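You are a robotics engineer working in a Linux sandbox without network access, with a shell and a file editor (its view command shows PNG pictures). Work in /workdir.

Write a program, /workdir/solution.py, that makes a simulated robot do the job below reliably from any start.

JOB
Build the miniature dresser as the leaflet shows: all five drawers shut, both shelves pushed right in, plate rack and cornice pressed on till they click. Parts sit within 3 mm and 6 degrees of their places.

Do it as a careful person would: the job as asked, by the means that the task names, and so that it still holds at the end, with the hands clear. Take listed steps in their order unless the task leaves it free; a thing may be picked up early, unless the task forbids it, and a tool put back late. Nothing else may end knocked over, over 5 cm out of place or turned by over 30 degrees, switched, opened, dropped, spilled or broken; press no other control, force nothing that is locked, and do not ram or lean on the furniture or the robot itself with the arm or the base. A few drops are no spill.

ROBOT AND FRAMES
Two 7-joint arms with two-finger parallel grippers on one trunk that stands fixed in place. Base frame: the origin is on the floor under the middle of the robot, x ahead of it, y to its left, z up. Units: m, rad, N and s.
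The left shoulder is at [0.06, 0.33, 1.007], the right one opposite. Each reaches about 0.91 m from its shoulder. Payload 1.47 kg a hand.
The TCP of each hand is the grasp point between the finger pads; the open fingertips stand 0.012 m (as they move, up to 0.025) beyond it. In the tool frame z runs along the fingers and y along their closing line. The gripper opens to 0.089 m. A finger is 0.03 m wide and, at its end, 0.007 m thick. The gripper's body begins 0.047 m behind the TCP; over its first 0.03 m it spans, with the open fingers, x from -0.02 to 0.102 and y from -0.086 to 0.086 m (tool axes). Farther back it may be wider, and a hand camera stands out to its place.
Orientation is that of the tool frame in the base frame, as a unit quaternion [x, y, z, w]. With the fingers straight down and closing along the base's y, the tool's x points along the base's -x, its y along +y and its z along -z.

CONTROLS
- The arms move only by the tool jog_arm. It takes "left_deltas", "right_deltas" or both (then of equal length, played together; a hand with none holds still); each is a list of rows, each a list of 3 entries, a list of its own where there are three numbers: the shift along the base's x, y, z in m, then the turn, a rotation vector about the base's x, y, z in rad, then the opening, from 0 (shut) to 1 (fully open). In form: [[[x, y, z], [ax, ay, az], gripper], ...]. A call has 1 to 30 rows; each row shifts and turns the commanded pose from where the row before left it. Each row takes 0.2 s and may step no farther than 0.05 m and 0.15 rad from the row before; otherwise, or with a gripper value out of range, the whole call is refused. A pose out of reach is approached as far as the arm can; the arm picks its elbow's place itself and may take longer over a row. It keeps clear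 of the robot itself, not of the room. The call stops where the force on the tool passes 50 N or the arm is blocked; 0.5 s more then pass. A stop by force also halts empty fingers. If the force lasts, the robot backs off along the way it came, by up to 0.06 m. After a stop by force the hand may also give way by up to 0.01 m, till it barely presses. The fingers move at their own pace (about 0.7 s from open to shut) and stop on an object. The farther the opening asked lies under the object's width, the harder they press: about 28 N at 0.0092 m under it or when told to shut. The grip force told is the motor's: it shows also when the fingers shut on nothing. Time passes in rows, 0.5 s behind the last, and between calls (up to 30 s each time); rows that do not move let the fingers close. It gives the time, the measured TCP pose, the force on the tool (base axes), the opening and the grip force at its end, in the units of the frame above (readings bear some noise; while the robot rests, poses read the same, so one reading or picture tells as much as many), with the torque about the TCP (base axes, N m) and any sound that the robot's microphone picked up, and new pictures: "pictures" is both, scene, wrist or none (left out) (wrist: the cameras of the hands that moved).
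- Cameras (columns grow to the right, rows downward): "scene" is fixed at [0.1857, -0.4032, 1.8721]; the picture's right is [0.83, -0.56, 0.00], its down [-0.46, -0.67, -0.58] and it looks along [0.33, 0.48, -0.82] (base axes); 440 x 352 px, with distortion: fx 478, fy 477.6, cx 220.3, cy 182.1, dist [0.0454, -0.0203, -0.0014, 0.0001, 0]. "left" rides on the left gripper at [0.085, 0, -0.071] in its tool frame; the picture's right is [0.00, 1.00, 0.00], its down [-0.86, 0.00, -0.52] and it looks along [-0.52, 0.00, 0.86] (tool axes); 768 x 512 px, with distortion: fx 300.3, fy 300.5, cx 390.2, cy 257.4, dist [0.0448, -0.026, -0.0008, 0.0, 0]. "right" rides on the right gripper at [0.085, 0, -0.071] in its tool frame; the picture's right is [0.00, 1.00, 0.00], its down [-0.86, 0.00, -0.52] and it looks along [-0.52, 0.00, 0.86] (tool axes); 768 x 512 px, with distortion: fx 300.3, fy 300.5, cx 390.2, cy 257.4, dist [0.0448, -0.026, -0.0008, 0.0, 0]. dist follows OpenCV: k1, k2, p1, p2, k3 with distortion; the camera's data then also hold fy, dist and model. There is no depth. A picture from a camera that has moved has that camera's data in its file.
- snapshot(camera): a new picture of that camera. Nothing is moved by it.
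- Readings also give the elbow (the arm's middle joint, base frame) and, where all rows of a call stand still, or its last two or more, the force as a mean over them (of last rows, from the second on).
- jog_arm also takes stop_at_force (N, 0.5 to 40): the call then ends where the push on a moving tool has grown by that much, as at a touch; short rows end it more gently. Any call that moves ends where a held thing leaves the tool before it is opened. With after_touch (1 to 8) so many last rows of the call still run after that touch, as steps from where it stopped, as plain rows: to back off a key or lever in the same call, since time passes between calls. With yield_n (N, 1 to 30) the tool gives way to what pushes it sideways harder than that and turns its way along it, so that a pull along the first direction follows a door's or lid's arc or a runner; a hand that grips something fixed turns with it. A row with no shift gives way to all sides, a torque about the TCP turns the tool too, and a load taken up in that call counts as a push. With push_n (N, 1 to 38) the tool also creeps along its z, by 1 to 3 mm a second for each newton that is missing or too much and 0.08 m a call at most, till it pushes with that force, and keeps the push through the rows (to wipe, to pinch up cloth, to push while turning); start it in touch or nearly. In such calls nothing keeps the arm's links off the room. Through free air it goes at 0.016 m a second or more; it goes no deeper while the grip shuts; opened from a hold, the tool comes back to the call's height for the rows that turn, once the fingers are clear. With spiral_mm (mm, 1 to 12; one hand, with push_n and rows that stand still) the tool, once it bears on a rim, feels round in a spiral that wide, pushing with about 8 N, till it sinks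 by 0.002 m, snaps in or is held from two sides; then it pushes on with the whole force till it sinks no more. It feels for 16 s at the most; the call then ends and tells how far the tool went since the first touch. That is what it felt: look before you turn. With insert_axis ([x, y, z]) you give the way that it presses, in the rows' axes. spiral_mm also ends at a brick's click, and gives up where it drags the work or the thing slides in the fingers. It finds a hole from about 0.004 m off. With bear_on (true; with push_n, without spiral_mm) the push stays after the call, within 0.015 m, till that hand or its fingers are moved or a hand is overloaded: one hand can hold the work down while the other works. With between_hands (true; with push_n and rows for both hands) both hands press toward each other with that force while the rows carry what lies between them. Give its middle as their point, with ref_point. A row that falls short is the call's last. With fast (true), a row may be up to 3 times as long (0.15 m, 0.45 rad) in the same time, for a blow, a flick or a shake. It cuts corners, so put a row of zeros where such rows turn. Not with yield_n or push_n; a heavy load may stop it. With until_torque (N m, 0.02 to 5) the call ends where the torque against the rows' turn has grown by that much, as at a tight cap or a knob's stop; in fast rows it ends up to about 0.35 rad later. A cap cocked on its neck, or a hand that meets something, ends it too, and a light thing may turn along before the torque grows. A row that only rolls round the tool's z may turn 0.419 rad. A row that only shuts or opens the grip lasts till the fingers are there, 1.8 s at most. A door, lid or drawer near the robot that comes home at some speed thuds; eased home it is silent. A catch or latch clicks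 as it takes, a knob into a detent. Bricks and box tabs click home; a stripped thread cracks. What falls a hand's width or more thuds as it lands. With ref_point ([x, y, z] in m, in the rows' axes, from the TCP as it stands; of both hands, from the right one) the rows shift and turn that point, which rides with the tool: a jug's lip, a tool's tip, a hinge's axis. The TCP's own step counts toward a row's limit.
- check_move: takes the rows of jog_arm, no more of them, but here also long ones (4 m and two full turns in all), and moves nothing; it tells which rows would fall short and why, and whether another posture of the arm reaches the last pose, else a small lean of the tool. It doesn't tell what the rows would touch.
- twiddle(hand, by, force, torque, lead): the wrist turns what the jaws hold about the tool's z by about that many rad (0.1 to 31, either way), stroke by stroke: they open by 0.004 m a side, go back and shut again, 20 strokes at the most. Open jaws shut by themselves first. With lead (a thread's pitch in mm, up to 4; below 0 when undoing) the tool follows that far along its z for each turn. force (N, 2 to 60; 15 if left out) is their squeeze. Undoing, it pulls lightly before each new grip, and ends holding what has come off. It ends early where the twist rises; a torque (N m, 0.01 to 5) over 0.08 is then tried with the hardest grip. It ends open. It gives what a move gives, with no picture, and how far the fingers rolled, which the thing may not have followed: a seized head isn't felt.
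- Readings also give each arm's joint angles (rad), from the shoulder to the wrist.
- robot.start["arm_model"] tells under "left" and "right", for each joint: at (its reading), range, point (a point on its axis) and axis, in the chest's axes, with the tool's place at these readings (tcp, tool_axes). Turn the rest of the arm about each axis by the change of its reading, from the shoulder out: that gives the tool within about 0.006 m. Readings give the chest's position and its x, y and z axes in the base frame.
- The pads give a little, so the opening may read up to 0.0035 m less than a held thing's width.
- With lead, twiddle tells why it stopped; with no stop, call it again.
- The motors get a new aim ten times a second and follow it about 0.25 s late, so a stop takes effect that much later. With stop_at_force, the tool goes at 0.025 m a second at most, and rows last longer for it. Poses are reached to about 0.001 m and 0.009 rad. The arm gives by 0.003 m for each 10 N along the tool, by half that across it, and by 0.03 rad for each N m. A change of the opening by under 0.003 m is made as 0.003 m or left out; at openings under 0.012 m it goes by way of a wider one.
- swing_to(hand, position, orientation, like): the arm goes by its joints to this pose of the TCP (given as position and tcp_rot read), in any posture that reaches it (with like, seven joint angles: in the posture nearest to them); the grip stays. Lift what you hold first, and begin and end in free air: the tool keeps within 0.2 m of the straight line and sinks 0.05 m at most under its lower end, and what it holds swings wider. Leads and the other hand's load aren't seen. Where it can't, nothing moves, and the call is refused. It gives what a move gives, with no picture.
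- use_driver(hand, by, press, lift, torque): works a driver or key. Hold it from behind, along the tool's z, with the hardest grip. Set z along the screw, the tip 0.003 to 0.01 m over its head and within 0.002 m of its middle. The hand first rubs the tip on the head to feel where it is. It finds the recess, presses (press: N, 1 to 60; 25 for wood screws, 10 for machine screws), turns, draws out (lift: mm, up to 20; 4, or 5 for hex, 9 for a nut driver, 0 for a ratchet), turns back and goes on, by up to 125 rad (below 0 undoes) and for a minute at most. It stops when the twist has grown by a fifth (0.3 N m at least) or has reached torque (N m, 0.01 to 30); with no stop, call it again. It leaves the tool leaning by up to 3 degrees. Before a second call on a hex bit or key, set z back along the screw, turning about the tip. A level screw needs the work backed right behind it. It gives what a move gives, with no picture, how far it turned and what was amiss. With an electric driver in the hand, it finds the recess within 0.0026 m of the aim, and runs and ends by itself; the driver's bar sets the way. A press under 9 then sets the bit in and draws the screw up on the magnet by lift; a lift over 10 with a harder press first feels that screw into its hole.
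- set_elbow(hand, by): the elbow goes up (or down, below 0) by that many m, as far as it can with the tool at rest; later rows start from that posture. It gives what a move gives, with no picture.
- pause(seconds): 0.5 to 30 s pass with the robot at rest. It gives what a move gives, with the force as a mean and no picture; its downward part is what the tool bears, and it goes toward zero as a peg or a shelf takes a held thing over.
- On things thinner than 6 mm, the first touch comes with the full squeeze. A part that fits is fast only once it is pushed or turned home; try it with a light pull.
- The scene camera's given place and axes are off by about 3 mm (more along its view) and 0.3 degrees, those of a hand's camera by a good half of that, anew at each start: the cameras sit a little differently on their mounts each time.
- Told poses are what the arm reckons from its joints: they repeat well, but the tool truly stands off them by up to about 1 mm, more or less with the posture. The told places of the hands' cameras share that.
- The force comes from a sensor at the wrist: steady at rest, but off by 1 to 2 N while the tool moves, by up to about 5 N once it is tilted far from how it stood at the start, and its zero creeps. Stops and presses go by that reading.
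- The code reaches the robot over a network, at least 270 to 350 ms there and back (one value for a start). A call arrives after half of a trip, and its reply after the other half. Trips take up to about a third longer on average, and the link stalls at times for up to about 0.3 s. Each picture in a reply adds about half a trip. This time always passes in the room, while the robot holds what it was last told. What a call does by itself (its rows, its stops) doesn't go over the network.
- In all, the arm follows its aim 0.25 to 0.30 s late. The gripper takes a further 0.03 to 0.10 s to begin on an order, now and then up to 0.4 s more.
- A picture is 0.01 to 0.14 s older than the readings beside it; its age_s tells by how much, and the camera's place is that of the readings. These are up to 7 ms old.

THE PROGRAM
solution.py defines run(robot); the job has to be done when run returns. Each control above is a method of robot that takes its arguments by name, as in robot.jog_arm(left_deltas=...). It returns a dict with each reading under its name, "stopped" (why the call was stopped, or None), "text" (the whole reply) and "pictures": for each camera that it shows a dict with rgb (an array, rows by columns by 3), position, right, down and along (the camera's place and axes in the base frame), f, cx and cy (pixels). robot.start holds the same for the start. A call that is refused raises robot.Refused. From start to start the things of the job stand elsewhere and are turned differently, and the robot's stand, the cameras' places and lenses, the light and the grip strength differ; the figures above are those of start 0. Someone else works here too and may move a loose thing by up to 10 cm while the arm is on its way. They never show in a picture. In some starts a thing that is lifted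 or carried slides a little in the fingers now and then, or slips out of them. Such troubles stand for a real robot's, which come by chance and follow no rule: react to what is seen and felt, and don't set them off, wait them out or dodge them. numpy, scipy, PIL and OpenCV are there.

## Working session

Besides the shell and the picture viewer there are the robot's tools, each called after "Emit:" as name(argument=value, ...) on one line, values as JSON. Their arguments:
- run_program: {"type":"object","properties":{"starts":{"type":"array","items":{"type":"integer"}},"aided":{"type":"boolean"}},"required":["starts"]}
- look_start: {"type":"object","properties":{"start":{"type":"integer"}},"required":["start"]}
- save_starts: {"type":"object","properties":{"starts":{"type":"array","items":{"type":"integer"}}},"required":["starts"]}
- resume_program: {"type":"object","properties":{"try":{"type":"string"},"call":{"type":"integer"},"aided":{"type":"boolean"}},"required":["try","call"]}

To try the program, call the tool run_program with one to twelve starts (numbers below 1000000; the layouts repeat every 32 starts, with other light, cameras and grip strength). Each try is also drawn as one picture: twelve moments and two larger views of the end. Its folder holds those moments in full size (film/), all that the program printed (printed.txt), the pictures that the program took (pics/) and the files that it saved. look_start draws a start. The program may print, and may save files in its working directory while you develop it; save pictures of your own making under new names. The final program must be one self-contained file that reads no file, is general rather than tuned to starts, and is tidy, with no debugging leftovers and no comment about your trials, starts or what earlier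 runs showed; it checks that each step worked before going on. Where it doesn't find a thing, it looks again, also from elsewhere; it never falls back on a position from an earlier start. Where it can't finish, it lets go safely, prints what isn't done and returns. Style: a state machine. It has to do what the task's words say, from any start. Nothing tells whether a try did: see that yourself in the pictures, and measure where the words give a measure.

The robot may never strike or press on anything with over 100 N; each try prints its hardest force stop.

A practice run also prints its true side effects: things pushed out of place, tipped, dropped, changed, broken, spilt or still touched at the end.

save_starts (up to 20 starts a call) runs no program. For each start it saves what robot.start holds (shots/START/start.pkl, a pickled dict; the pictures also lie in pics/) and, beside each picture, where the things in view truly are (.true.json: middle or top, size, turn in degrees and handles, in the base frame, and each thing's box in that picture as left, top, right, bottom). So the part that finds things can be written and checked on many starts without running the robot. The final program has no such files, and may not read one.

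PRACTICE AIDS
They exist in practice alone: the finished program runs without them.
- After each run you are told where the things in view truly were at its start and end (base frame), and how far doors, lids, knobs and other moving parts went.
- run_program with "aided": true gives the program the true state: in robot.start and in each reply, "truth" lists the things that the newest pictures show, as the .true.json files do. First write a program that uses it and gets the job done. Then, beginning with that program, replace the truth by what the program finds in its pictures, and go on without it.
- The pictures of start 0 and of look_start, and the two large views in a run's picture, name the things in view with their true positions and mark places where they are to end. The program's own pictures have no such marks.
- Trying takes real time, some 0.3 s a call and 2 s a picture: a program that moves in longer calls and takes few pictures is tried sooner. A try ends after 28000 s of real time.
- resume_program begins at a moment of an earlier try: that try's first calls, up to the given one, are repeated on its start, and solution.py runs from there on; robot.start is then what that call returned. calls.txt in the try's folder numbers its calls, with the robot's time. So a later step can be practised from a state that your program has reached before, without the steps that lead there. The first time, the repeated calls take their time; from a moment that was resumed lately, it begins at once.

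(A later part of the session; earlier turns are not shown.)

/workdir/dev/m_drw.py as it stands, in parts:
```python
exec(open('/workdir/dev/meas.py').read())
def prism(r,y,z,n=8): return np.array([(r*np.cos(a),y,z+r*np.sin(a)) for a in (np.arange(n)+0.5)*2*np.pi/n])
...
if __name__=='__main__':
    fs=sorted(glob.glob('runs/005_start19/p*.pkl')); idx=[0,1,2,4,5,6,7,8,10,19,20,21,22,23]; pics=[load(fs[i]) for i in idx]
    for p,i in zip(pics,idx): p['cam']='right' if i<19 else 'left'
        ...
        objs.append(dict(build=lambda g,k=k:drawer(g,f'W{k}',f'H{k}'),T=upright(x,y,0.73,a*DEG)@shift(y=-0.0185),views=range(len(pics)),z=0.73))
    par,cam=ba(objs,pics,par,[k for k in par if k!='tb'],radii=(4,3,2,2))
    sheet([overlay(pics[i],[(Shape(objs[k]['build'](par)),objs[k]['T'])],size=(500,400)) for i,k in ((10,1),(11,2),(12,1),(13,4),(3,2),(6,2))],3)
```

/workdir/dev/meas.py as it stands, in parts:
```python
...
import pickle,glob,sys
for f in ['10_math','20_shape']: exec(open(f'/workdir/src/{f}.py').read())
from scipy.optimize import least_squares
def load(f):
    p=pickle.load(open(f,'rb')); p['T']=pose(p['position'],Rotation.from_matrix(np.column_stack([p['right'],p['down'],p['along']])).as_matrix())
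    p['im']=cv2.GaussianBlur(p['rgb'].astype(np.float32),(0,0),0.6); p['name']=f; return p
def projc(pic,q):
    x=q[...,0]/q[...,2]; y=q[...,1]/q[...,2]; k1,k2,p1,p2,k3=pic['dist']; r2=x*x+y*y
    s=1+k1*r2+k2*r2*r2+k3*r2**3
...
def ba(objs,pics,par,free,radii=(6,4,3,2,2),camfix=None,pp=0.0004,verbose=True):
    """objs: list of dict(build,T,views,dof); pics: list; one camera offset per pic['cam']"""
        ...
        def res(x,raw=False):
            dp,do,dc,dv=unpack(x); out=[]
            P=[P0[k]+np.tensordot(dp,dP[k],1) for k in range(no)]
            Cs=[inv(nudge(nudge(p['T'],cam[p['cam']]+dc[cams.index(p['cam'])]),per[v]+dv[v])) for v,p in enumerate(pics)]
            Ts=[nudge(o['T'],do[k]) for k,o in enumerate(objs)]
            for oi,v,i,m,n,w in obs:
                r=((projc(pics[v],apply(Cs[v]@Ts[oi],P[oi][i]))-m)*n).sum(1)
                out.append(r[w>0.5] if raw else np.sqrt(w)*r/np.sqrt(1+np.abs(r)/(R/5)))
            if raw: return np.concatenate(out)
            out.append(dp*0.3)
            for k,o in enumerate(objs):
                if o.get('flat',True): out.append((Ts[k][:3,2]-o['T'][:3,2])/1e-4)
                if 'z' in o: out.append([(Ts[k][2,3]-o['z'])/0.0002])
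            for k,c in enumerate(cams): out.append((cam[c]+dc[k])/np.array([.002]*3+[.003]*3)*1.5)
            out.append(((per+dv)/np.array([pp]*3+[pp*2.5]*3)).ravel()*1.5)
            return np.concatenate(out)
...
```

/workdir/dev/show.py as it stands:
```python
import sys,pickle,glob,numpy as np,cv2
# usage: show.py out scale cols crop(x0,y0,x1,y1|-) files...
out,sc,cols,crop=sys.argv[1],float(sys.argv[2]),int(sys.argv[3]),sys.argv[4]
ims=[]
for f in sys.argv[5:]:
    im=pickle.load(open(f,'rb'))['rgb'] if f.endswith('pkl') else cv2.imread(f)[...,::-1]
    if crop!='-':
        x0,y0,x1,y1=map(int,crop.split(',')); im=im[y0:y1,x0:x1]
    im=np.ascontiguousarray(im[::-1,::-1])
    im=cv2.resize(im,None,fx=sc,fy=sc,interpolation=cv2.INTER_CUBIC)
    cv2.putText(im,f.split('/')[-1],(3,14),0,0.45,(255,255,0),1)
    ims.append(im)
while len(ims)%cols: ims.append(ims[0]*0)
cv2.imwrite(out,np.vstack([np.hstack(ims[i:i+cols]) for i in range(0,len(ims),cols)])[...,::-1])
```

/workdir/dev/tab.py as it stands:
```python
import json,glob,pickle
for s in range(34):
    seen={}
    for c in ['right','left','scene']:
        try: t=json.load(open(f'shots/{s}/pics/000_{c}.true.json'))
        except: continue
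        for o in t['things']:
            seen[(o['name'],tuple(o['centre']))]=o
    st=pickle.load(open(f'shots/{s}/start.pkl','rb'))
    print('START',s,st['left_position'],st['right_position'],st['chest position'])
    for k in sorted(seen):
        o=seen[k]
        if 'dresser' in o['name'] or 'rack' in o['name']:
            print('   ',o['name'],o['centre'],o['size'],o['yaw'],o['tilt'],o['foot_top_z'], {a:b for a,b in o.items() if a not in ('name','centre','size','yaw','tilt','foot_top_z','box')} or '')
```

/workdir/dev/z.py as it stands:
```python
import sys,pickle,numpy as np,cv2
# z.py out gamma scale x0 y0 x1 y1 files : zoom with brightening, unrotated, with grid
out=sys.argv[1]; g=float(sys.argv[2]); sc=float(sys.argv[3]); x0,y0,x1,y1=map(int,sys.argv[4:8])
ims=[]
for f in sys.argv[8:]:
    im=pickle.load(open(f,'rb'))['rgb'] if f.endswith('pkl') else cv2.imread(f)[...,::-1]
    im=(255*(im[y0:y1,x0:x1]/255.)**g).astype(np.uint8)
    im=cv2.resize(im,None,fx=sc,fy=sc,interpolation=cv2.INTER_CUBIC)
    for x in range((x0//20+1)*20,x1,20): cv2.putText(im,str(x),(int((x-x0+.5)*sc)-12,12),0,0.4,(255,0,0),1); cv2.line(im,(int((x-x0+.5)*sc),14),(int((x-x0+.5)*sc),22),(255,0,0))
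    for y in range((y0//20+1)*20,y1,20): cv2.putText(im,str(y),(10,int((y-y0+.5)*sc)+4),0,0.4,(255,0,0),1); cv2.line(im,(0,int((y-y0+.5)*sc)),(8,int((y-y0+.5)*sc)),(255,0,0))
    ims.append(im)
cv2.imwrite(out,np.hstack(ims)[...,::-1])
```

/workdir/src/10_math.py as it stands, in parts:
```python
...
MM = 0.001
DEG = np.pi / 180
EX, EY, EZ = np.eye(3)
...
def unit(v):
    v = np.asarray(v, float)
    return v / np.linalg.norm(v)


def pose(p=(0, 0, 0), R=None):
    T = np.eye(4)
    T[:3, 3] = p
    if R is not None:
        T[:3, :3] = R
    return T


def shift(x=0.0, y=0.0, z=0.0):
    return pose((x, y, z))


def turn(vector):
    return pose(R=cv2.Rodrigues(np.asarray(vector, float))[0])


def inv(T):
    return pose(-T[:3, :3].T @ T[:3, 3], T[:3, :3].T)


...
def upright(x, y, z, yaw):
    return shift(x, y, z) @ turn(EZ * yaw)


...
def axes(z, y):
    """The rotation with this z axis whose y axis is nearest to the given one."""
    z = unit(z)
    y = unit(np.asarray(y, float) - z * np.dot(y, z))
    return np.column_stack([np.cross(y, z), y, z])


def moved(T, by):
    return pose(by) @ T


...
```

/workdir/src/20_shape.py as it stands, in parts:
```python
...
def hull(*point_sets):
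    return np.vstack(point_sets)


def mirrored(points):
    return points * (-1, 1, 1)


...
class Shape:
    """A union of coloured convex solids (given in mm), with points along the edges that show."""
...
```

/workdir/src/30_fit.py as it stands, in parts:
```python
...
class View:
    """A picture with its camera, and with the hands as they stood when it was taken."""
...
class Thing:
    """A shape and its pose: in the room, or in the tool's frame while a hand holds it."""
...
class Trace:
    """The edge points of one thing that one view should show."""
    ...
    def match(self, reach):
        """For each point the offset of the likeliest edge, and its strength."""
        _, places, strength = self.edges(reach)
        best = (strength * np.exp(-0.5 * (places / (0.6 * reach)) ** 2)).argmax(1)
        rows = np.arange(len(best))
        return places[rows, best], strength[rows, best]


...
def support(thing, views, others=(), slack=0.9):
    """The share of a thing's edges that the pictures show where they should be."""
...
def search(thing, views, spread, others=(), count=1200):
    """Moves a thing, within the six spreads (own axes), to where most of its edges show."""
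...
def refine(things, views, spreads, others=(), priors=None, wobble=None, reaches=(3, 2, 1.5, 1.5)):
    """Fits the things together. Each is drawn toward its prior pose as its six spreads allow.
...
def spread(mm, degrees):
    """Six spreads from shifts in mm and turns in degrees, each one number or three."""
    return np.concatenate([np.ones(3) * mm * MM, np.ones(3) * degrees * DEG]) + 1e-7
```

View /workdir/dev/v/a.png

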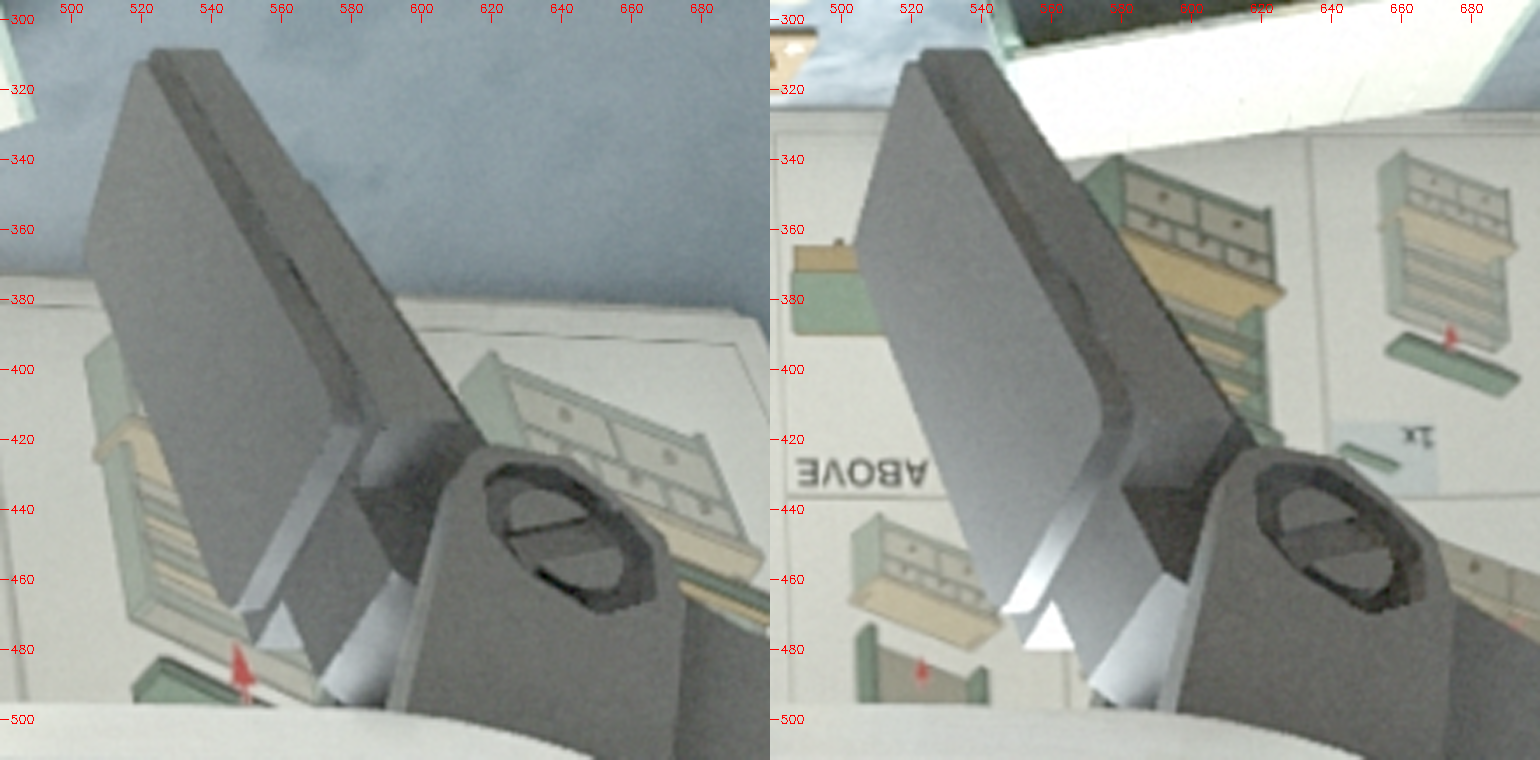

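```bash
cd /workdir && cat > dev/core.py <<'E'
import pickle,glob,sys,time,json
for _f in sorted(glob.glob('/workdir/src/[1-4]*.py')): exec(compile(open(_f).read(),_f,'exec'))
np.set_printoptions(precision=4,suppress=True,linewidth=170)
def cam_of(p): return pose(p['position'],Rotation.from_matrix(np.column_stack([p['right'],p['down'],p['along']])).as_matrix())
def sheet(ims,cols,out='/workdir/dev/v/a.png'):
    ims=list(ims)
    while len(ims)%cols: ims.append(ims[0]*0)
    cv2.imwrite(out,np.vstack([np.hstack(ims[i:i+cols]) for i in range(0,len(ims),cols)])[...,::-1])
def overlay(view,things,size=(760,400),pad=15,gamma=1.0,full=False,others=()):
    U=[Trace(t,view,[o for o in [*things,*others] if o is not t],5000).uv for t in things]
    U=np.vstack(U); H,W=view.image.shape[:2]
    if full or len(U)==0: lo,hi=np.array([0,0]),np.array([W,H])
    else: lo=np.clip(U.min(0)-pad,0,[W-8,H-8]).astype(int); hi=np.clip(U.max(0)+pad,8,[W,H]).astype(int)
    sc=min(size[0]/(hi[0]-lo[0]),size[1]/(hi[1]-lo[1]))
    im=(255*(np.clip(view.image,0,255)/255)**gamma).astype(np.uint8)
    im=cv2.resize(im[lo[1]:hi[1],lo[0]:hi[0]],None,fx=sc,fy=sc,interpolation=cv2.INTER_CUBIC)
    for u in (U-lo+0.5)*sc-0.5: cv2.circle(im,(int(u[0]*16),int(u[1]*16)),13,(255,0,0),-1,cv2.LINE_AA,4)
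    im=np.ascontiguousarray(im[::-1,::-1])
    o=np.zeros((size[1],size[0],3),np.uint8); o[:im.shape[0],:im.shape[1]]=im[:size[1],:size[0]]
    return o
E
cat > dev/m_fin.py <<'E'
exec(open('/workdir/dev/core.py').read())
C=[]
data=[]
for s in range(34):
    st=pickle.load(open(f'shots/{s}/start.pkl','rb'))
    for h in('left','right'):
        p=st['pictures'][h]; T=pose(st[h+'_position'],Rotation.from_quat(st[h+'_tcp_rot']).as_matrix())
        C.append(inv(T)@cam_of(p)); data.append((s,h,p,st[h+'_gripper_width']))
C=np.array(C); print(C.mean(0).round(5)); print(C.std(0).round(5)); print(sorted(set(d[3] for d in data)))
print([(round(d[2]['f'],1),round(d[2]['cx'],1),round(d[2]['cy'],1)) for d in data[:10]])
print({k:v for k,v in data[0][2].items() if k!='rgb'})
M=C.mean(0)
v=View(data[0][2],M)
sheet([cv2.resize((255*(d[2]['rgb'][280:,100:680]/255)**0.6).astype(np.uint8),None,fx=0.65,fy=0.65,interpolation=cv2.INTER_AREA) for d in data[:28]],4)
E
python3 dev/m_fin.py
```

```text
[[ 0.     -0.856  -0.517   0.085 ]
 [ 1.     -0.0001  0.0002 -0.    ]
 [-0.0002 -0.517   0.856  -0.071 ]
 [ 0.      0.      0.      1.    ]]
[[0.001  0.0005 0.0008 0.0003]
 [0.     0.001  0.0009 0.0003]
 [0.0009 0.0008 0.0005 0.0006]
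 [0.     0.     0.     0.    ]]
[0.0887, 0.0888, 0.0889, 0.089]
[(300.3, 390.2, 257.4), (300.3, 390.2, 257.4), (300.3, 390.2, 257.4), (300.3, 390.2, 257.4), (300.3, 390.2, 257.4), (300.3, 390.2, 257.4), (300.3, 390.2, 257.4), (300.3, 390.2, 257.4), (300.3, 390.2, 257.4), (300.3, 390.2, 257.4)]
{'position': array([0.3395, 0.2549, 1.1517]), 'right': array([ 0.0024,  1.    , -0.0006]), 'down': array([ 0.8556, -0.0017,  0.5176]), 'along': array([ 0.5176, -0.0017, -0.8556]), 'f': 300.3, 'cx': 390.2, 'cy': 257.4, 'fy': 300.5, 'dist': array([ 0.0448, -0.026 , -0.0008,  0.    ,  0.    ]), 'model': 'radial', 'age_s': 0.024}
```

View /workdir/dev/v/a.png

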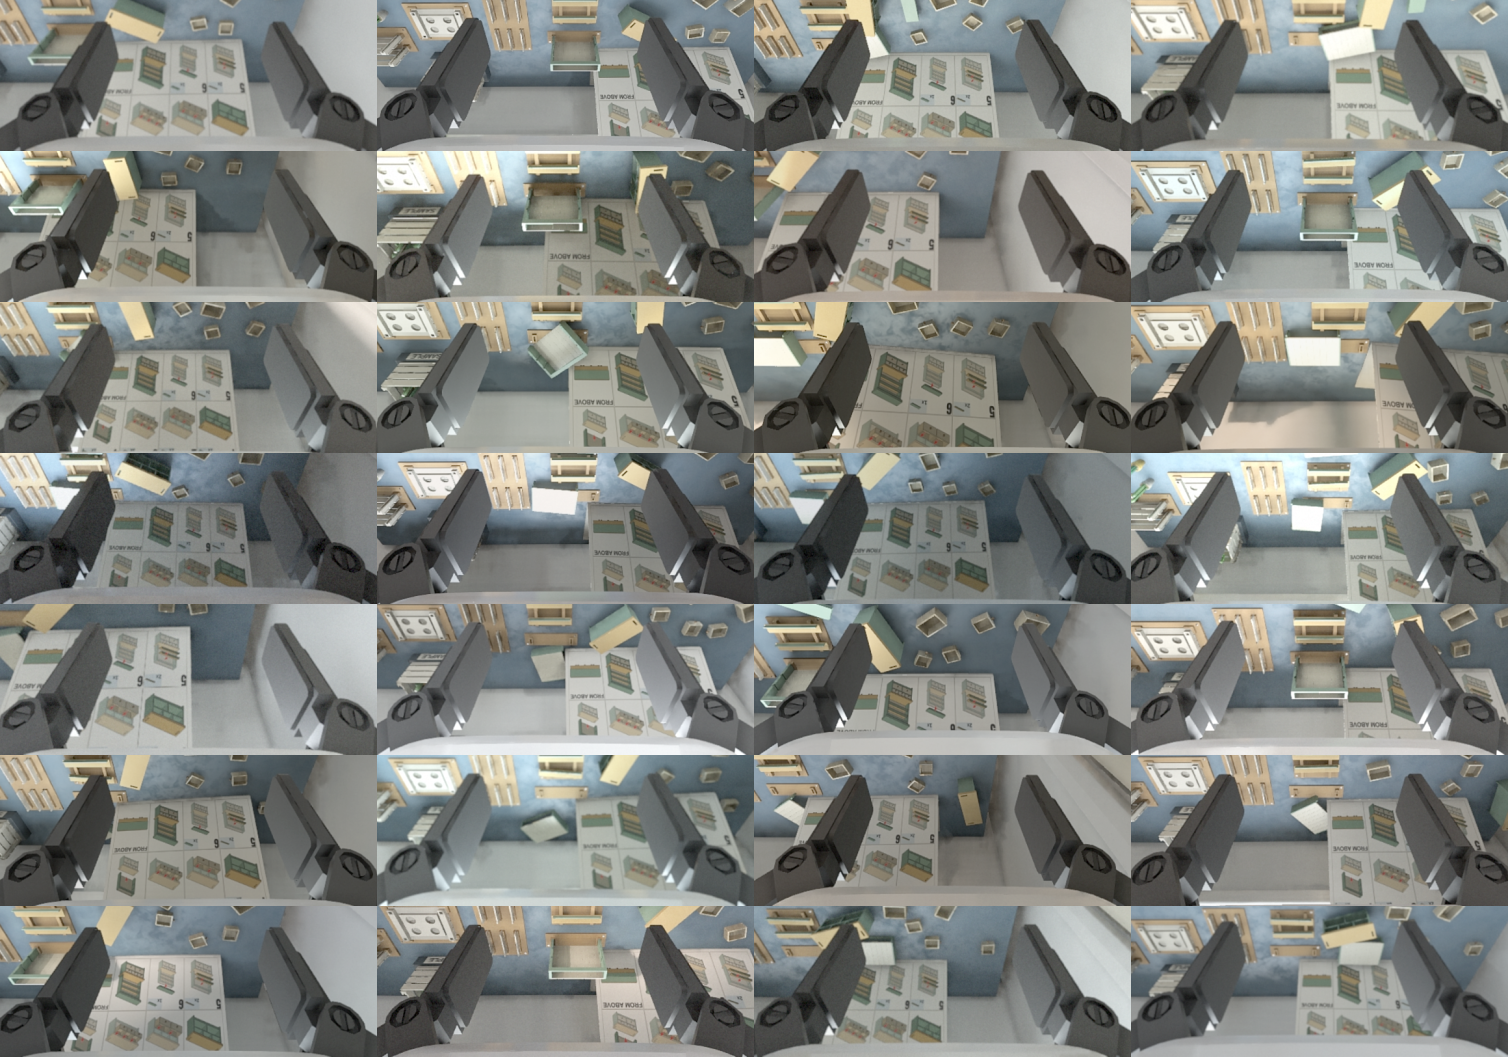

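```bash
cd /workdir && cat > dev/m_fin.py <<'E'
exec(open('/workdir/dev/core.py').read())
from scipy.optimize import least_squares
data=[]
for s in range(34):
    st=pickle.load(open(f'shots/{s}/start.pkl','rb'))
    for h in('left','right'): data.append((s,h,st['pictures'][h],st[h+'_gripper_width']))
print(set((d[2]['f'],d[2]['cx'],tuple(d[2]['dist'])) for d in data))
MOUNT=pose((0.085,0,-0.071),axes((-0.517,0,0.856),(-0.856,0,-0.517)))
def lines(g,w=88.85):
    y=w/2; L=[((-g['a'],y,g['zp']-3),(-g['a'],y,g['zp']-33)),((-g['a']+3,y,g['zp']),(g['a']-3,y,g['zp'])),
       ((g['b'],y+3,g['zt']),(g['b'],y+6.3,g['zt'])),((g['b'],y+g['t'],g['zt']-1.5),(g['b'],y+g['t'],g['zt']-11))]
    L=np.array(L)*MM; return np.vstack([L,L*(1,-1,1)])
class Lines:
    def __init__(s,L,n=(20,16,6,10)*2):
        s.points=np.vstack([np.linspace(a,b,k) for (a,b),k in zip(L,n)]); s.dirs=np.vstack([[unit(b-a)]*k for (a,b),k in zip(L,n)]); s.id=np.repeat(np.arange(8),n)
    def hides(s,eye,p): return np.zeros(len(p),bool)
g=dict(a=15,b=16,zp=10.5,zt=12,t=7)
views=[View(d[2],MOUNT) for d in data]
things=[Thing(Lines(lines(g)),np.eye(4)) for d in data]
t0=time.time()
for v,t in zip(views,things):
    search(t,[v],spread(6,0),count=2400); refine([t],[v],[spread(3,0.0)])
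print(time.time()-t0)
P=np.array([t.T[:3,3] for t in things]); print('mean',P.mean(0)*1000,'std',P.std(0)*1000, 'cam axes std',(P@MOUNT[:3,:3]).std(0)*1000,(P@MOUNT[:3,:3]).mean(0)*1000)
print(np.round([support(t,[v]) for v,t in zip(views,things)],2))
R=[]
for v,t in zip(views,things):
    tr=Trace(t,v); pl,st=tr.match(3); R.append([np.median(pl[t.shape.id==k]) for k in range(8)])
R=np.array(R); print(np.median(R,0)); print(1.48*np.median(np.abs(R-np.median(R,0)),0))
sheet([overlay(v,[t],(760,250),gamma=0.6) for v,t in list(zip(views,things))[:8]],2)
E
python3 dev/m_fin.py
```

```text
{(300.3, 390.2, (np.float64(0.0448), np.float64(-0.026), np.float64(-0.0008), np.float64(0.0), np.float64(0.0)))}
1.5525715351104736
mean [ 0.4138 -0.0964 -0.2705] std [1.509  1.0794 1.5698] cam axes std [1.0794 1.0746 1.8938] [-0.0964 -0.2143 -0.4454]
[0.69 0.81 0.76 0.68 0.68 0.75 0.69 0.76 0.75 0.77 0.71 0.74 0.64 0.78 0.71 0.71 0.71 0.7  0.82 0.83 0.71 0.69 0.79 0.76 0.77 0.75 0.65 0.72 0.65 0.74 0.71 0.72 0.64
 0.76 0.77 0.72 0.7  0.67 0.77 0.76 0.76 0.79 0.71 0.75 0.77 0.77 0.7  0.77 0.68 0.75 0.76 0.7  0.71 0.75 0.77 0.7  0.68 0.72 0.72 0.66 0.72 0.69 0.77 0.75 0.69 0.69
 0.72 0.76]
[-0.2794  0.0085 -0.4175  0.3938  0.2169  0.0089 -0.0314 -0.6363]
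[0.2358 0.1171 1.5161 0.2273 0.1649 0.0898 0.8795 0.4427]
```

View /workdir/dev/v/a.png

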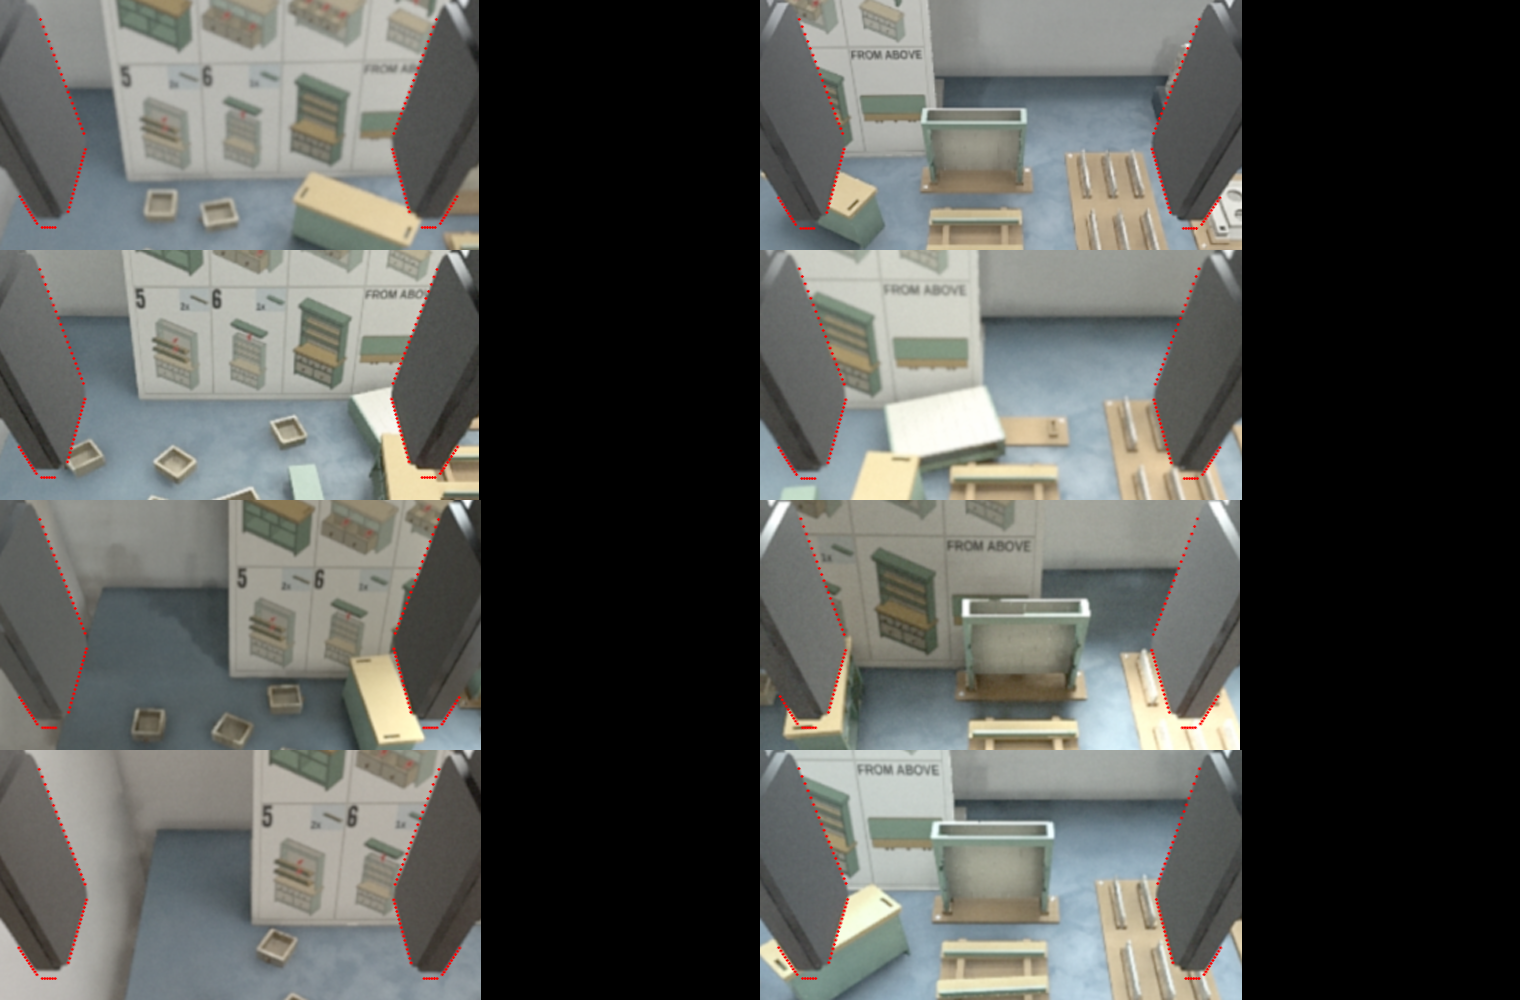

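```bash
cd /workdir && cat > dev/m_fin2.py <<'E'
src=open('/workdir/dev/m_fin.py').read().split("g=dict")[0]; exec(src)
def lines(g,w=88.85):
    y=w/2; L=[((-g['a'],y,g['zp']-4),(-g['a'],y,g['zp']-33)),((-12,y,g['zp']),(11,y,g['zp'])),
       ((14.5,y+3.2,g['zt']),(14.5,y+6,g['zt'])),((16,y+g['t'],7),(16,y+g['t'],-1))]
    L=np.array(L)*MM; return np.vstack([L,L*(1,-1,1)])
g=dict(a=15,zp=10.5,zt=10.,t=7)
views=[View(d[2],MOUNT) for d in data]
things=[Thing(Lines(lines(g)),np.eye(4)) for d in data]
for v,t in zip(views,things): search(t,[v],spread(6,0),count=2400); refine([t],[v],[spread(3,0.0)],priors=[np.eye(4)])
for it in range(4):
    rows=[];rhs=[]; keys=list(g)
    for i,(v,t) in enumerate(zip(views,things)):
        tr=Trace(t,v); pl,st=tr.match(4 if it==0 else 2)
        dP=np.array([(Lines(lines({**g,k:g[k]+1})).points-t.shape.points) for k in keys])
        for k in range(8):
            m=t.shape.id==k; r=np.zeros(len(keys)+3*len(views)); r[:len(keys)]=np.einsum('kni,ni->k',dP[:,m],tr.by_thing[m,:3])/m.sum(); r[len(keys)+3*i:len(keys)+3*i+3]=tr.by_thing[m,:3].mean(0)*MM
            rows.append(r/0.2); rhs.append(np.median(pl[m])/0.2)
        for a in range(3):
            r=np.zeros(len(keys)+3*len(views)); r[len(keys)+3*i+a]=1/1.5; rows.append(r); rhs.append(-t.T[a,3]/MM/1.5)
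    A=np.array(rows); b=np.array(rhs); w=np.ones(len(b))
    for _ in range(5):
        x=np.linalg.lstsq(A*w[:,None],b*w,rcond=None)[0]; w=1/np.sqrt(1+((b-A@x)/2)**2)
    for k,d in zip(keys,x): g[k]+=d
    for i,t in enumerate(things): t.shape=Lines(lines(g)); t.T=moved(t.T,x[len(keys)+3*i:][:3]*MM)
    print({k:round(float(v),2) for k,v in g.items()})
res=((b-A@x)*0.2).reshape(len(views),11)[:,:8]; print(np.median(res,0),1.48*np.median(np.abs(res),0))
P=np.array([t.T[:3,3] for t in things]); print('mean',P.mean(0)*1000,'cam axes std',(P@MOUNT[:3,:3]).std(0)*1000, np.abs(P@MOUNT[:3,:3]).max(0)*1000)
T2=[]
for v,t in zip(views,things):
    t=t.at(np.eye(4)); search(t,[v],spread(6,0),count=2400); d=refine([t],[v],[spread(3,0.0)],priors=[np.eye(4)]); T2.append(t)
print(d*1000); print(np.sort(np.linalg.norm(np.array([t.T[:3,3] for t in T2])-P,axis=1)*1000).round(2))
print(np.sort(np.round([support(t,[v]) for v,t in zip(views,T2)],2)))
print('start19',-P[38:40]*1000,-P[38:40]@MOUNT[:3,:3]*1000)
sheet([overlay(v,[t],(760,330),gamma=0.6) for v,t in list(zip(views,things))[:4]],2)
E
python3 dev/m_fin2.py; python3 dev/m_base.py | tail -5
```

```text
{(300.3, 390.2, (np.float64(0.0448), np.float64(-0.026), np.float64(-0.0008), np.float64(0.0), np.float64(0.0)))}
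{'a': 14.26, 'zp': 10.25, 'zt': 11.06, 't': 7.16}
{'a': 14.27, 'zp': 10.24, 'zt': 11.02, 't': 7.13}
{'a': 14.27, 'zp': 10.24, 'zt': 11.02, 't': 7.13}
{'a': 14.28, 'zp': 10.24, 'zt': 11.01, 't': 7.13}
[ 0.0237 -0.0602  0.0161 -0.0541  0.028  -0.0352  0.0503 -0.0495] [0.1247 0.1785 0.3215 0.1667 0.1488 0.155  0.2466 0.1283]
mean [-0.0409 -0.0693 -0.0126] cam axes std [1.078  1.1026 1.915 ] [2.8827 2.6451 6.079 ]
[[0.0386 0.0199 0.0516 0.0001 0.0001 0.0001]]
[0.01 0.01 0.01 0.01 0.01 0.01 0.02 0.02 0.02 0.02 0.02 0.02 0.02 0.02 0.02 0.02 0.02 0.02 0.02 0.02 0.02 0.02 0.02 0.02 0.03 0.03 0.03 0.03 0.03 0.03 0.03 0.03 0.03
 0.03 0.03 0.03 0.03 0.04 0.04 0.04 0.04 0.04 0.04 0.04 0.04 0.04 0.05 0.05 0.05 0.05 0.05 0.05 0.05 0.05 0.05 0.06 0.06 0.07 0.08 0.08 0.08 0.09 0.09 0.1  0.11 0.12
 0.15 0.15]
[0.74 0.77 0.78 0.79 0.79 0.79 0.8  0.8  0.8  0.8  0.8  0.8  0.81 0.81 0.81 0.82 0.82 0.82 0.83 0.83 0.83 0.84 0.84 0.84 0.84 0.84 0.84 0.85 0.85 0.85 0.85 0.85 0.86
 0.86 0.86 0.87 0.87 0.87 0.87 0.87 0.88 0.88 0.88 0.88 0.88 0.88 0.89 0.89 0.89 0.89 0.9  0.9  0.9  0.9  0.9  0.9  0.9  0.9  0.91 0.91 0.91 0.91 0.91 0.91 0.92 0.92
 0.94 0.96]
start19 [[-0.6907  1.4626 -0.7458]
 [-0.7656 -0.019   0.6622]] [[ 1.4626  0.9768 -0.2813]
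 [-0.019   0.313   0.9626]]
2 5502 mad 0.196
{'f': -22.69, 'b': 23.54, 'tz': 64.38, 'H': 70.3, 'TW': 68.31, 'tf': -25.6, 'sx0': 58.96, 'sx1': 63.46, 'sy0': 0.11, 'sy1': 18.66, 'xi': 60.25, 'xo': 64.21, 'd0': 19.06, 'd1': 22.16, 'z1': 11.16, 'z2': 14.09, 'z3': 41.15, 'z4': 44.23, 'z5': 61.25, 'c': 1.55, 'zb': 10.82, 'kf': -20.82, 'kz': 4.07}
right [ 0.21 -0.16  0.64 -1.25  0.91 -1.42]
[0.5208 0.0256 0.7304] -82.62
per-view rms [0.16 0.17 0.15 0.21 0.17 0.24]
```

```bash
cd /workdir && python3 - <<'E'
import re
s=open('dev/meas.py').read()
s=s.replace("for f in ['10_math','20_shape']: exec(open(f'/workdir/src/{f}.py').read())","exec(open('/workdir/dev/core.py').read())\noverlay2=overlay")
s=s.replace("def load(f):","""CAL={(19,'left'):(1.46,0.98,-0.28),(19,'right'):(-0.02,0.31,0.96)}
def init(o,pics,par,sp=(4,4,0.01),dg=(0.01,0.01,3)):
    vs=[View(pics[v],pics[v]['T']) for v in o['views']]
    t=Thing(Shape(o['build'](par)),o['T']); search(t,vs,spread(np.array(sp),np.array(dg))); o['T']=t.T
    return support(t,vs)
def load(f,cal=None):""")
s=s.replace("p['name']=f; return p","p['name']=f\n    if cal is not None: p['T']=p['T']@pose(np.array(cal)*MM)\n    return p")
s=s.replace("np.array([.002]*3+[.003]*3)*1.5","np.array([.0004]*3+[.003]*3)*1.5")
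open('dev/meas.py','w').write(s)
s=open('dev/m_drw.py').read()
s=s.replace("pics=[load(fs[i]) for i in idx]","pics=[load(fs[i],CAL[19,'right' if i<19 else 'left']) for i in idx]")
s=s.replace("    par,cam=ba(","    for o in objs[1:]: print(init(o,pics,par))\n    par,cam=ba(")
open('dev/m_drw.py','w').write(s)
E
python3 dev/m_drw.py; cat >> dev/m_fin2.py <<'E'
print('start0',-P[0:2]@MOUNT[:3,:3]*1000)
E
python3 dev/m_fin2.py | tail -2; python3 dev/m_drw.py >/dev/null
```

```text
0.5321439013039477
0.5438174611956845
0.6037250668542493
0.5528330964473034
4 12591 mad 0.286
3 12495 mad 0.202
2 12630 mad 0.189
2 12632 mad 0.187
{'W1': 28.92, 'H1': 26.13, 'W2': 18.66, 'H2': 16.18, 'D': 42.45, 't': 3.13, 'tf': 3.29, 'cl': 3.11, 'cx': 1.31, 'cz0': 1.18, 'cz1': 1.32}
left [ 0.52 -0.06  0.19 -2.52 -0.    0.63]
right [-0.25 -0.7   0.46 -1.32  0.51 -2.1 ]
[0.5208 0.025  0.7303] -82.59
[0.5592 0.2536 0.7302] 121.29
[0.5481 0.1363 0.7302] 23.88
[0.6521 0.2438 0.7301] 124.5
[0.642  0.1597 0.7301] 87.76
per-view rms [0.24 0.17 0.15 0.19 0.32 0.3 ]
start0 [[-0.5247 -2.1133 -3.1669]
 [ 1.2279  0.4879  0.1888]]
```

View /workdir/dev/v/a.png

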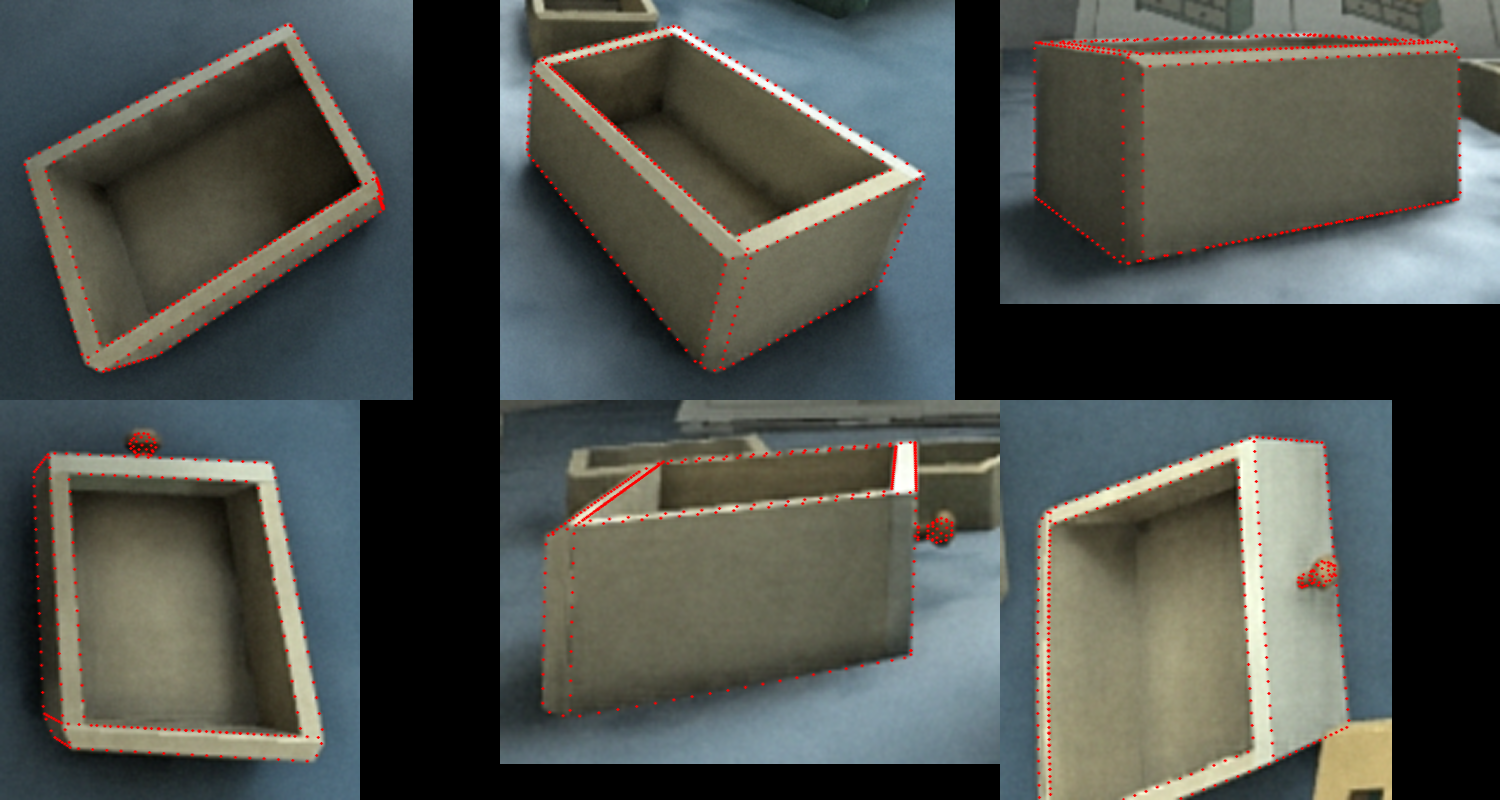

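```bash
cd /workdir && cat > dev/m_rack.py <<'E'
exec(open('/workdir/dev/meas.py').read())
def rack(g):
    G,W='green','white'; D=g['D']; xo,xm,xi,H=g['xo'],g['xm'],g['xi'],g['H']; yb=g['yb']
    def block(z0,z1,f0,f1): return hull(box(xi,xm,-D,-D,z0+f0,z1-f1),box(xi,xm,-D+g['fl'],yb,z0,z1))
    gh=g['gh']/2; f=g['f']
    half=[(box(xm,xo,-D,D,0,H),G),(block(0,g['g1']-gh,0,f),G),(block(g['g1']+gh,g['g2']-gh,f,f),G),(block(g['g2']+gh,H,f,0),G),
          (hull(box(61-g['tx'],61+g['tx'],-g['ty'],g['ty'],-4,0),box(61-g['tx']+1.2,61+g['tx']-1.2,-g['ty']+1.2,g['ty']-1.2,-6,-6)),G)]
    return half+[(mirrored(a),c) for a,c in half]+[(box(-xm,xm,yb,D,g['zb'],H),W),(box(-xi,xi,-D,-D+g['rt'],g['rz'],H),G)]
par=dict(D=14,xo=64,xm=61,xi=58,H=96,yb=11,g1=32,g2=60,gh=3.6,f=1,fl=3,tx=2,ty=9,zb=0,rt=3,rz=87)
def holder(g):
    T='tan'; 
    half=[(box(61-g['hx'],61+g['hx'],-g['hy'],g['hy'],g['pz'],g['hz']),T)]
    return half+[(mirrored(a),c) for a,c in half]+[(box(-g['px'],g['px'],-g['py'],g['py'],0,g['pz']),T)]
hp=dict(hx=5,hy=12,hz=12,px=76,py=24,pz=4)
if __name__=='__main__':
    pics=[load(f,(1.23,0.49,0.19)) for f in sorted(glob.glob('runs/006_start0/p*.pkl'))[:6]]
    for p in pics: p['cam']='r0'
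    p2=[load(f,CAL[19,'right']) for f in sorted(glob.glob('runs/005_start19/p*.pkl'))[7:16]]
    for p in p2: p['cam']='r19'
    pics+=p2; par.update(hp)
    c=np.array([0.697,0.033,0.744]); T=pose(c)@turn(EZ*116*DEG)@turn(EX*90*DEG)@shift(z=-0.045)
    objs=[dict(build=rack,T=upright(0.74,-0.065,0.742,-90*DEG),views=range(6),flat=False),dict(build=holder,T=upright(0.74,-0.065,0.73,-90*DEG),views=range(6),z=0.73),
          dict(build=rack,T=T,views=range(6,11),flat=False),dict(build=holder,T=upright(0.74,-0.115,0.73,-90*DEG),views=[6,7,10,11,12,13,14],z=0.73)]
    print(init(objs[0],pics,par),init(objs[1],pics,par),init(objs[2],pics,par,(4,1,4),(1,3,1)),init(objs[3],pics,par))
    par,cam=ba(objs,pics,par,list(par),radii=(6,4,3,2,2))
    sheet([overlay(pics[i],[(Shape(objs[k]['build'](par)),objs[k]['T']) for k in ks],size=(500,480)) for i,ks in ((1,(0,1)),(2,(0,1)),(4,(0,1)),(8,(2,)),(9,(2,)),(10,(3,)))],3)
E
python3 dev/m_rack.py
```

```text
0.6622613348456878 0.5071309656647961 0.7983061549910236 0.5005980971271455
6 7037 mad 0.266
4 6836 mad 0.22
3 6733 mad 0.208
2 6645 mad 0.198
2 6664 mad 0.198
{'D': 13.95, 'xo': 64.1, 'xm': 60.9, 'xi': 58.13, 'H': 95.95, 'yb': 11.09, 'g1': 31.82, 'g2': 59.94, 'gh': 3.67, 'f': 1.12, 'fl': 2.43, 'tx': 2.08, 'ty': 9.0, 'zb': -0.0, 'rt': 2.91, 'rz': 87.04, 'hx': 2.86, 'hy': 13.98, 'hz': 11.77, 'px': 76.79, 'py': 24.07, 'pz': 4.59}
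r0 [ 0.1  -0.14  0.03  2.09 -1.91  1.65]
r19 [ 0.02 -0.03  0.17 -1.61  1.04 -1.79]
[ 0.74   -0.0656  0.7421] -90.03
[ 0.7402 -0.0688  0.7302] -89.89
[0.6567 0.0126 0.745 ] 116.1
[ 0.7414 -0.1106  0.7301] -89.99
per-view rms [0.09 0.2  0.1  0.25 0.14 0.2 ]
```

View /workdir/dev/v/a.png

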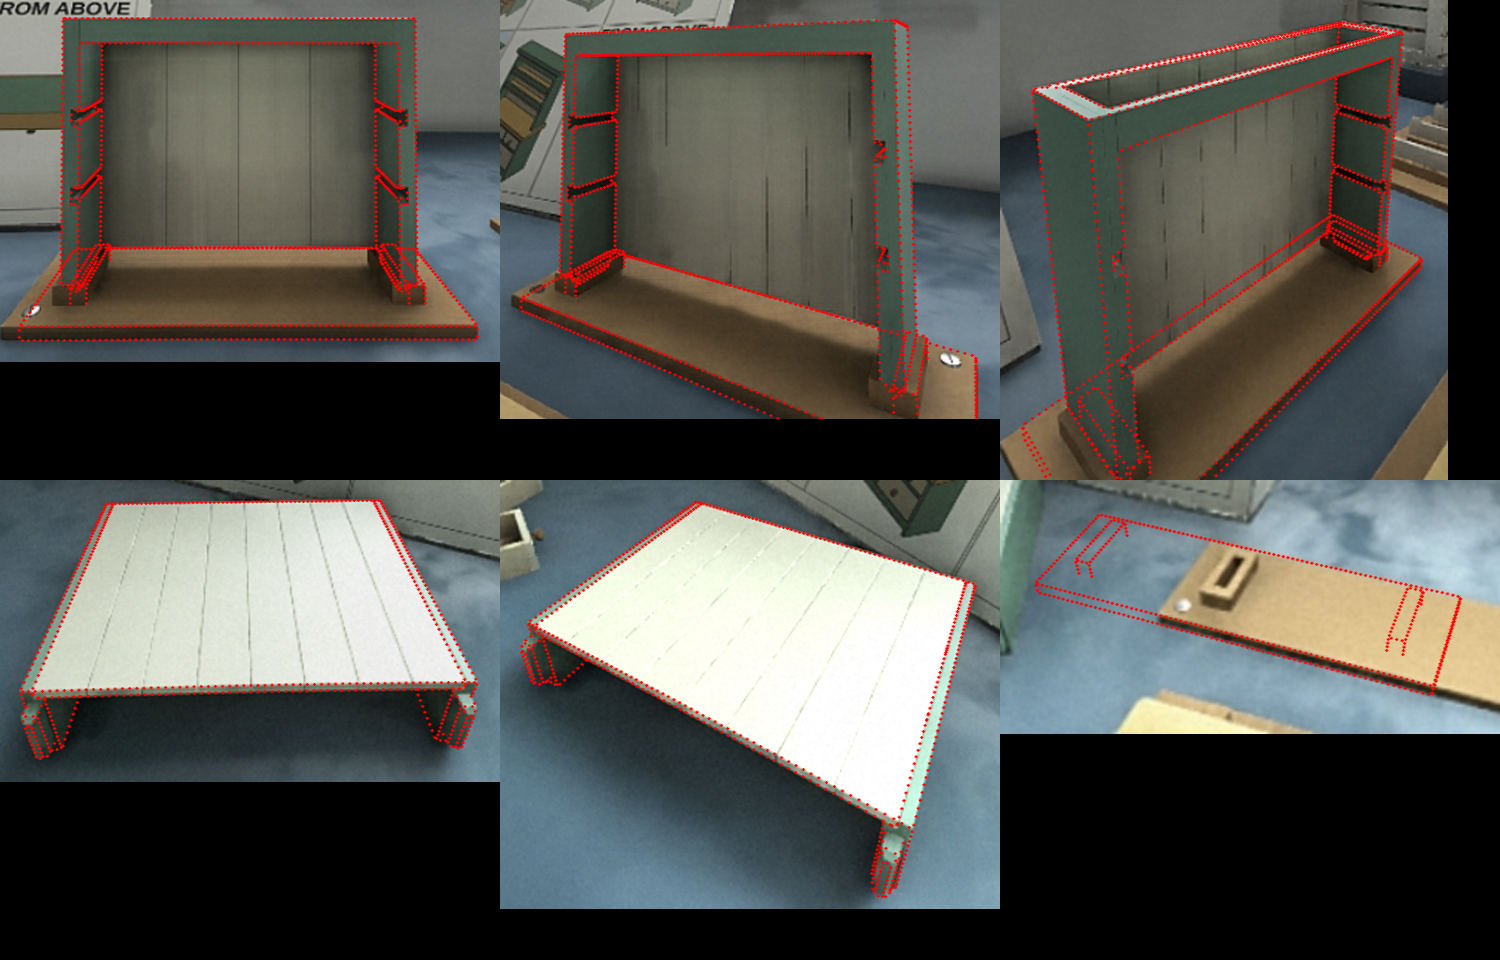

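```bash
cd /workdir && sed -i 's/hp=dict(hx=5,hy=12,hz=12,px=76,py=24,pz=4)/hp=dict(hx=5.5,hy=13,hz=12,px=80,py=24,pz=4.5)/; s/upright(0.74,-0.115,0.73/upright(0.74,-0.165,0.73/' dev/m_rack.py && python3 dev/m_rack.py | tail -8; python3 dev/tab.py 2>/dev/null | grep -A5 "START 19 "; python3 dev/z.py dev/v/b.png 0.9 3.5 180 60 600 300 runs/005_start19/p013*.pkl;  python3 dev/show.py dev/v/c.png 1.0 2 - runs/005_start19/p013*.pkl runs/005_start19/p015*.pkl runs/005_start19/p016*.pkl runs/005_start19/p018*.pkl;  python3 dev/show.py dev/v/d.png 1.6 3 220,60,540,330 runs/007_start0/p00[5-9]*.pkl runs/007_start0/p010*.pkl
```

```text
{'D': 13.94, 'xo': 64.07, 'xm': 60.87, 'xi': 58.09, 'H': 95.92, 'yb': 11.08, 'g1': 31.83, 'g2': 59.93, 'gh': 3.67, 'f': 1.12, 'fl': 2.43, 'tx': 2.08, 'ty': 8.98, 'zb': 0.01, 'rt': 2.91, 'rz': 87.01, 'hx': 5.92, 'hy': 13.97, 'hz': 11.7, 'px': 79.85, 'py': 23.94, 'pz': 4.58}
r0 [ 0.1  -0.17  0.11  2.31 -2.22  2.43]
r19 [ 0.04 -0.23  0.38 -1.71  2.02 -0.77]
[ 0.74   -0.0656  0.7421] -90.05
[ 0.74   -0.0656  0.7302] -89.97
[0.6565 0.0128 0.7446] 116.12
[ 0.7405 -0.1657  0.7303] -90.12
per-view rms [0.08 0.19 0.13 0.21 0.16 0.23]
START 19 [0.4878, 0.3402, 1.0143] [0.3726, -0.1219, 1.11] [0.0001, 0.0002, 1.0071]
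    dresser base [0.521, 0.025, 0.765] [0.136, 0.051, 0.07] -83.0 0 [0.73, 0.8] 
    dresser cornice [0.523, -0.207, 0.739] [0.14, 0.034, 0.019] 67.0 0 [0.73, 0.749] 
    dresser shelf [0.612, -0.166, 0.748] [0.121, 0.024, 0.011] -88.0 0 [0.743, 0.754] 
    dresser shelf [0.659, -0.165, 0.748] [0.121, 0.024, 0.011] -90.0 0 [0.743, 0.754] 
    plate rack [0.697, 0.033, 0.744] [0.128, 0.028, 0.102] 116.0 90 [0.73, 0.758] 
```

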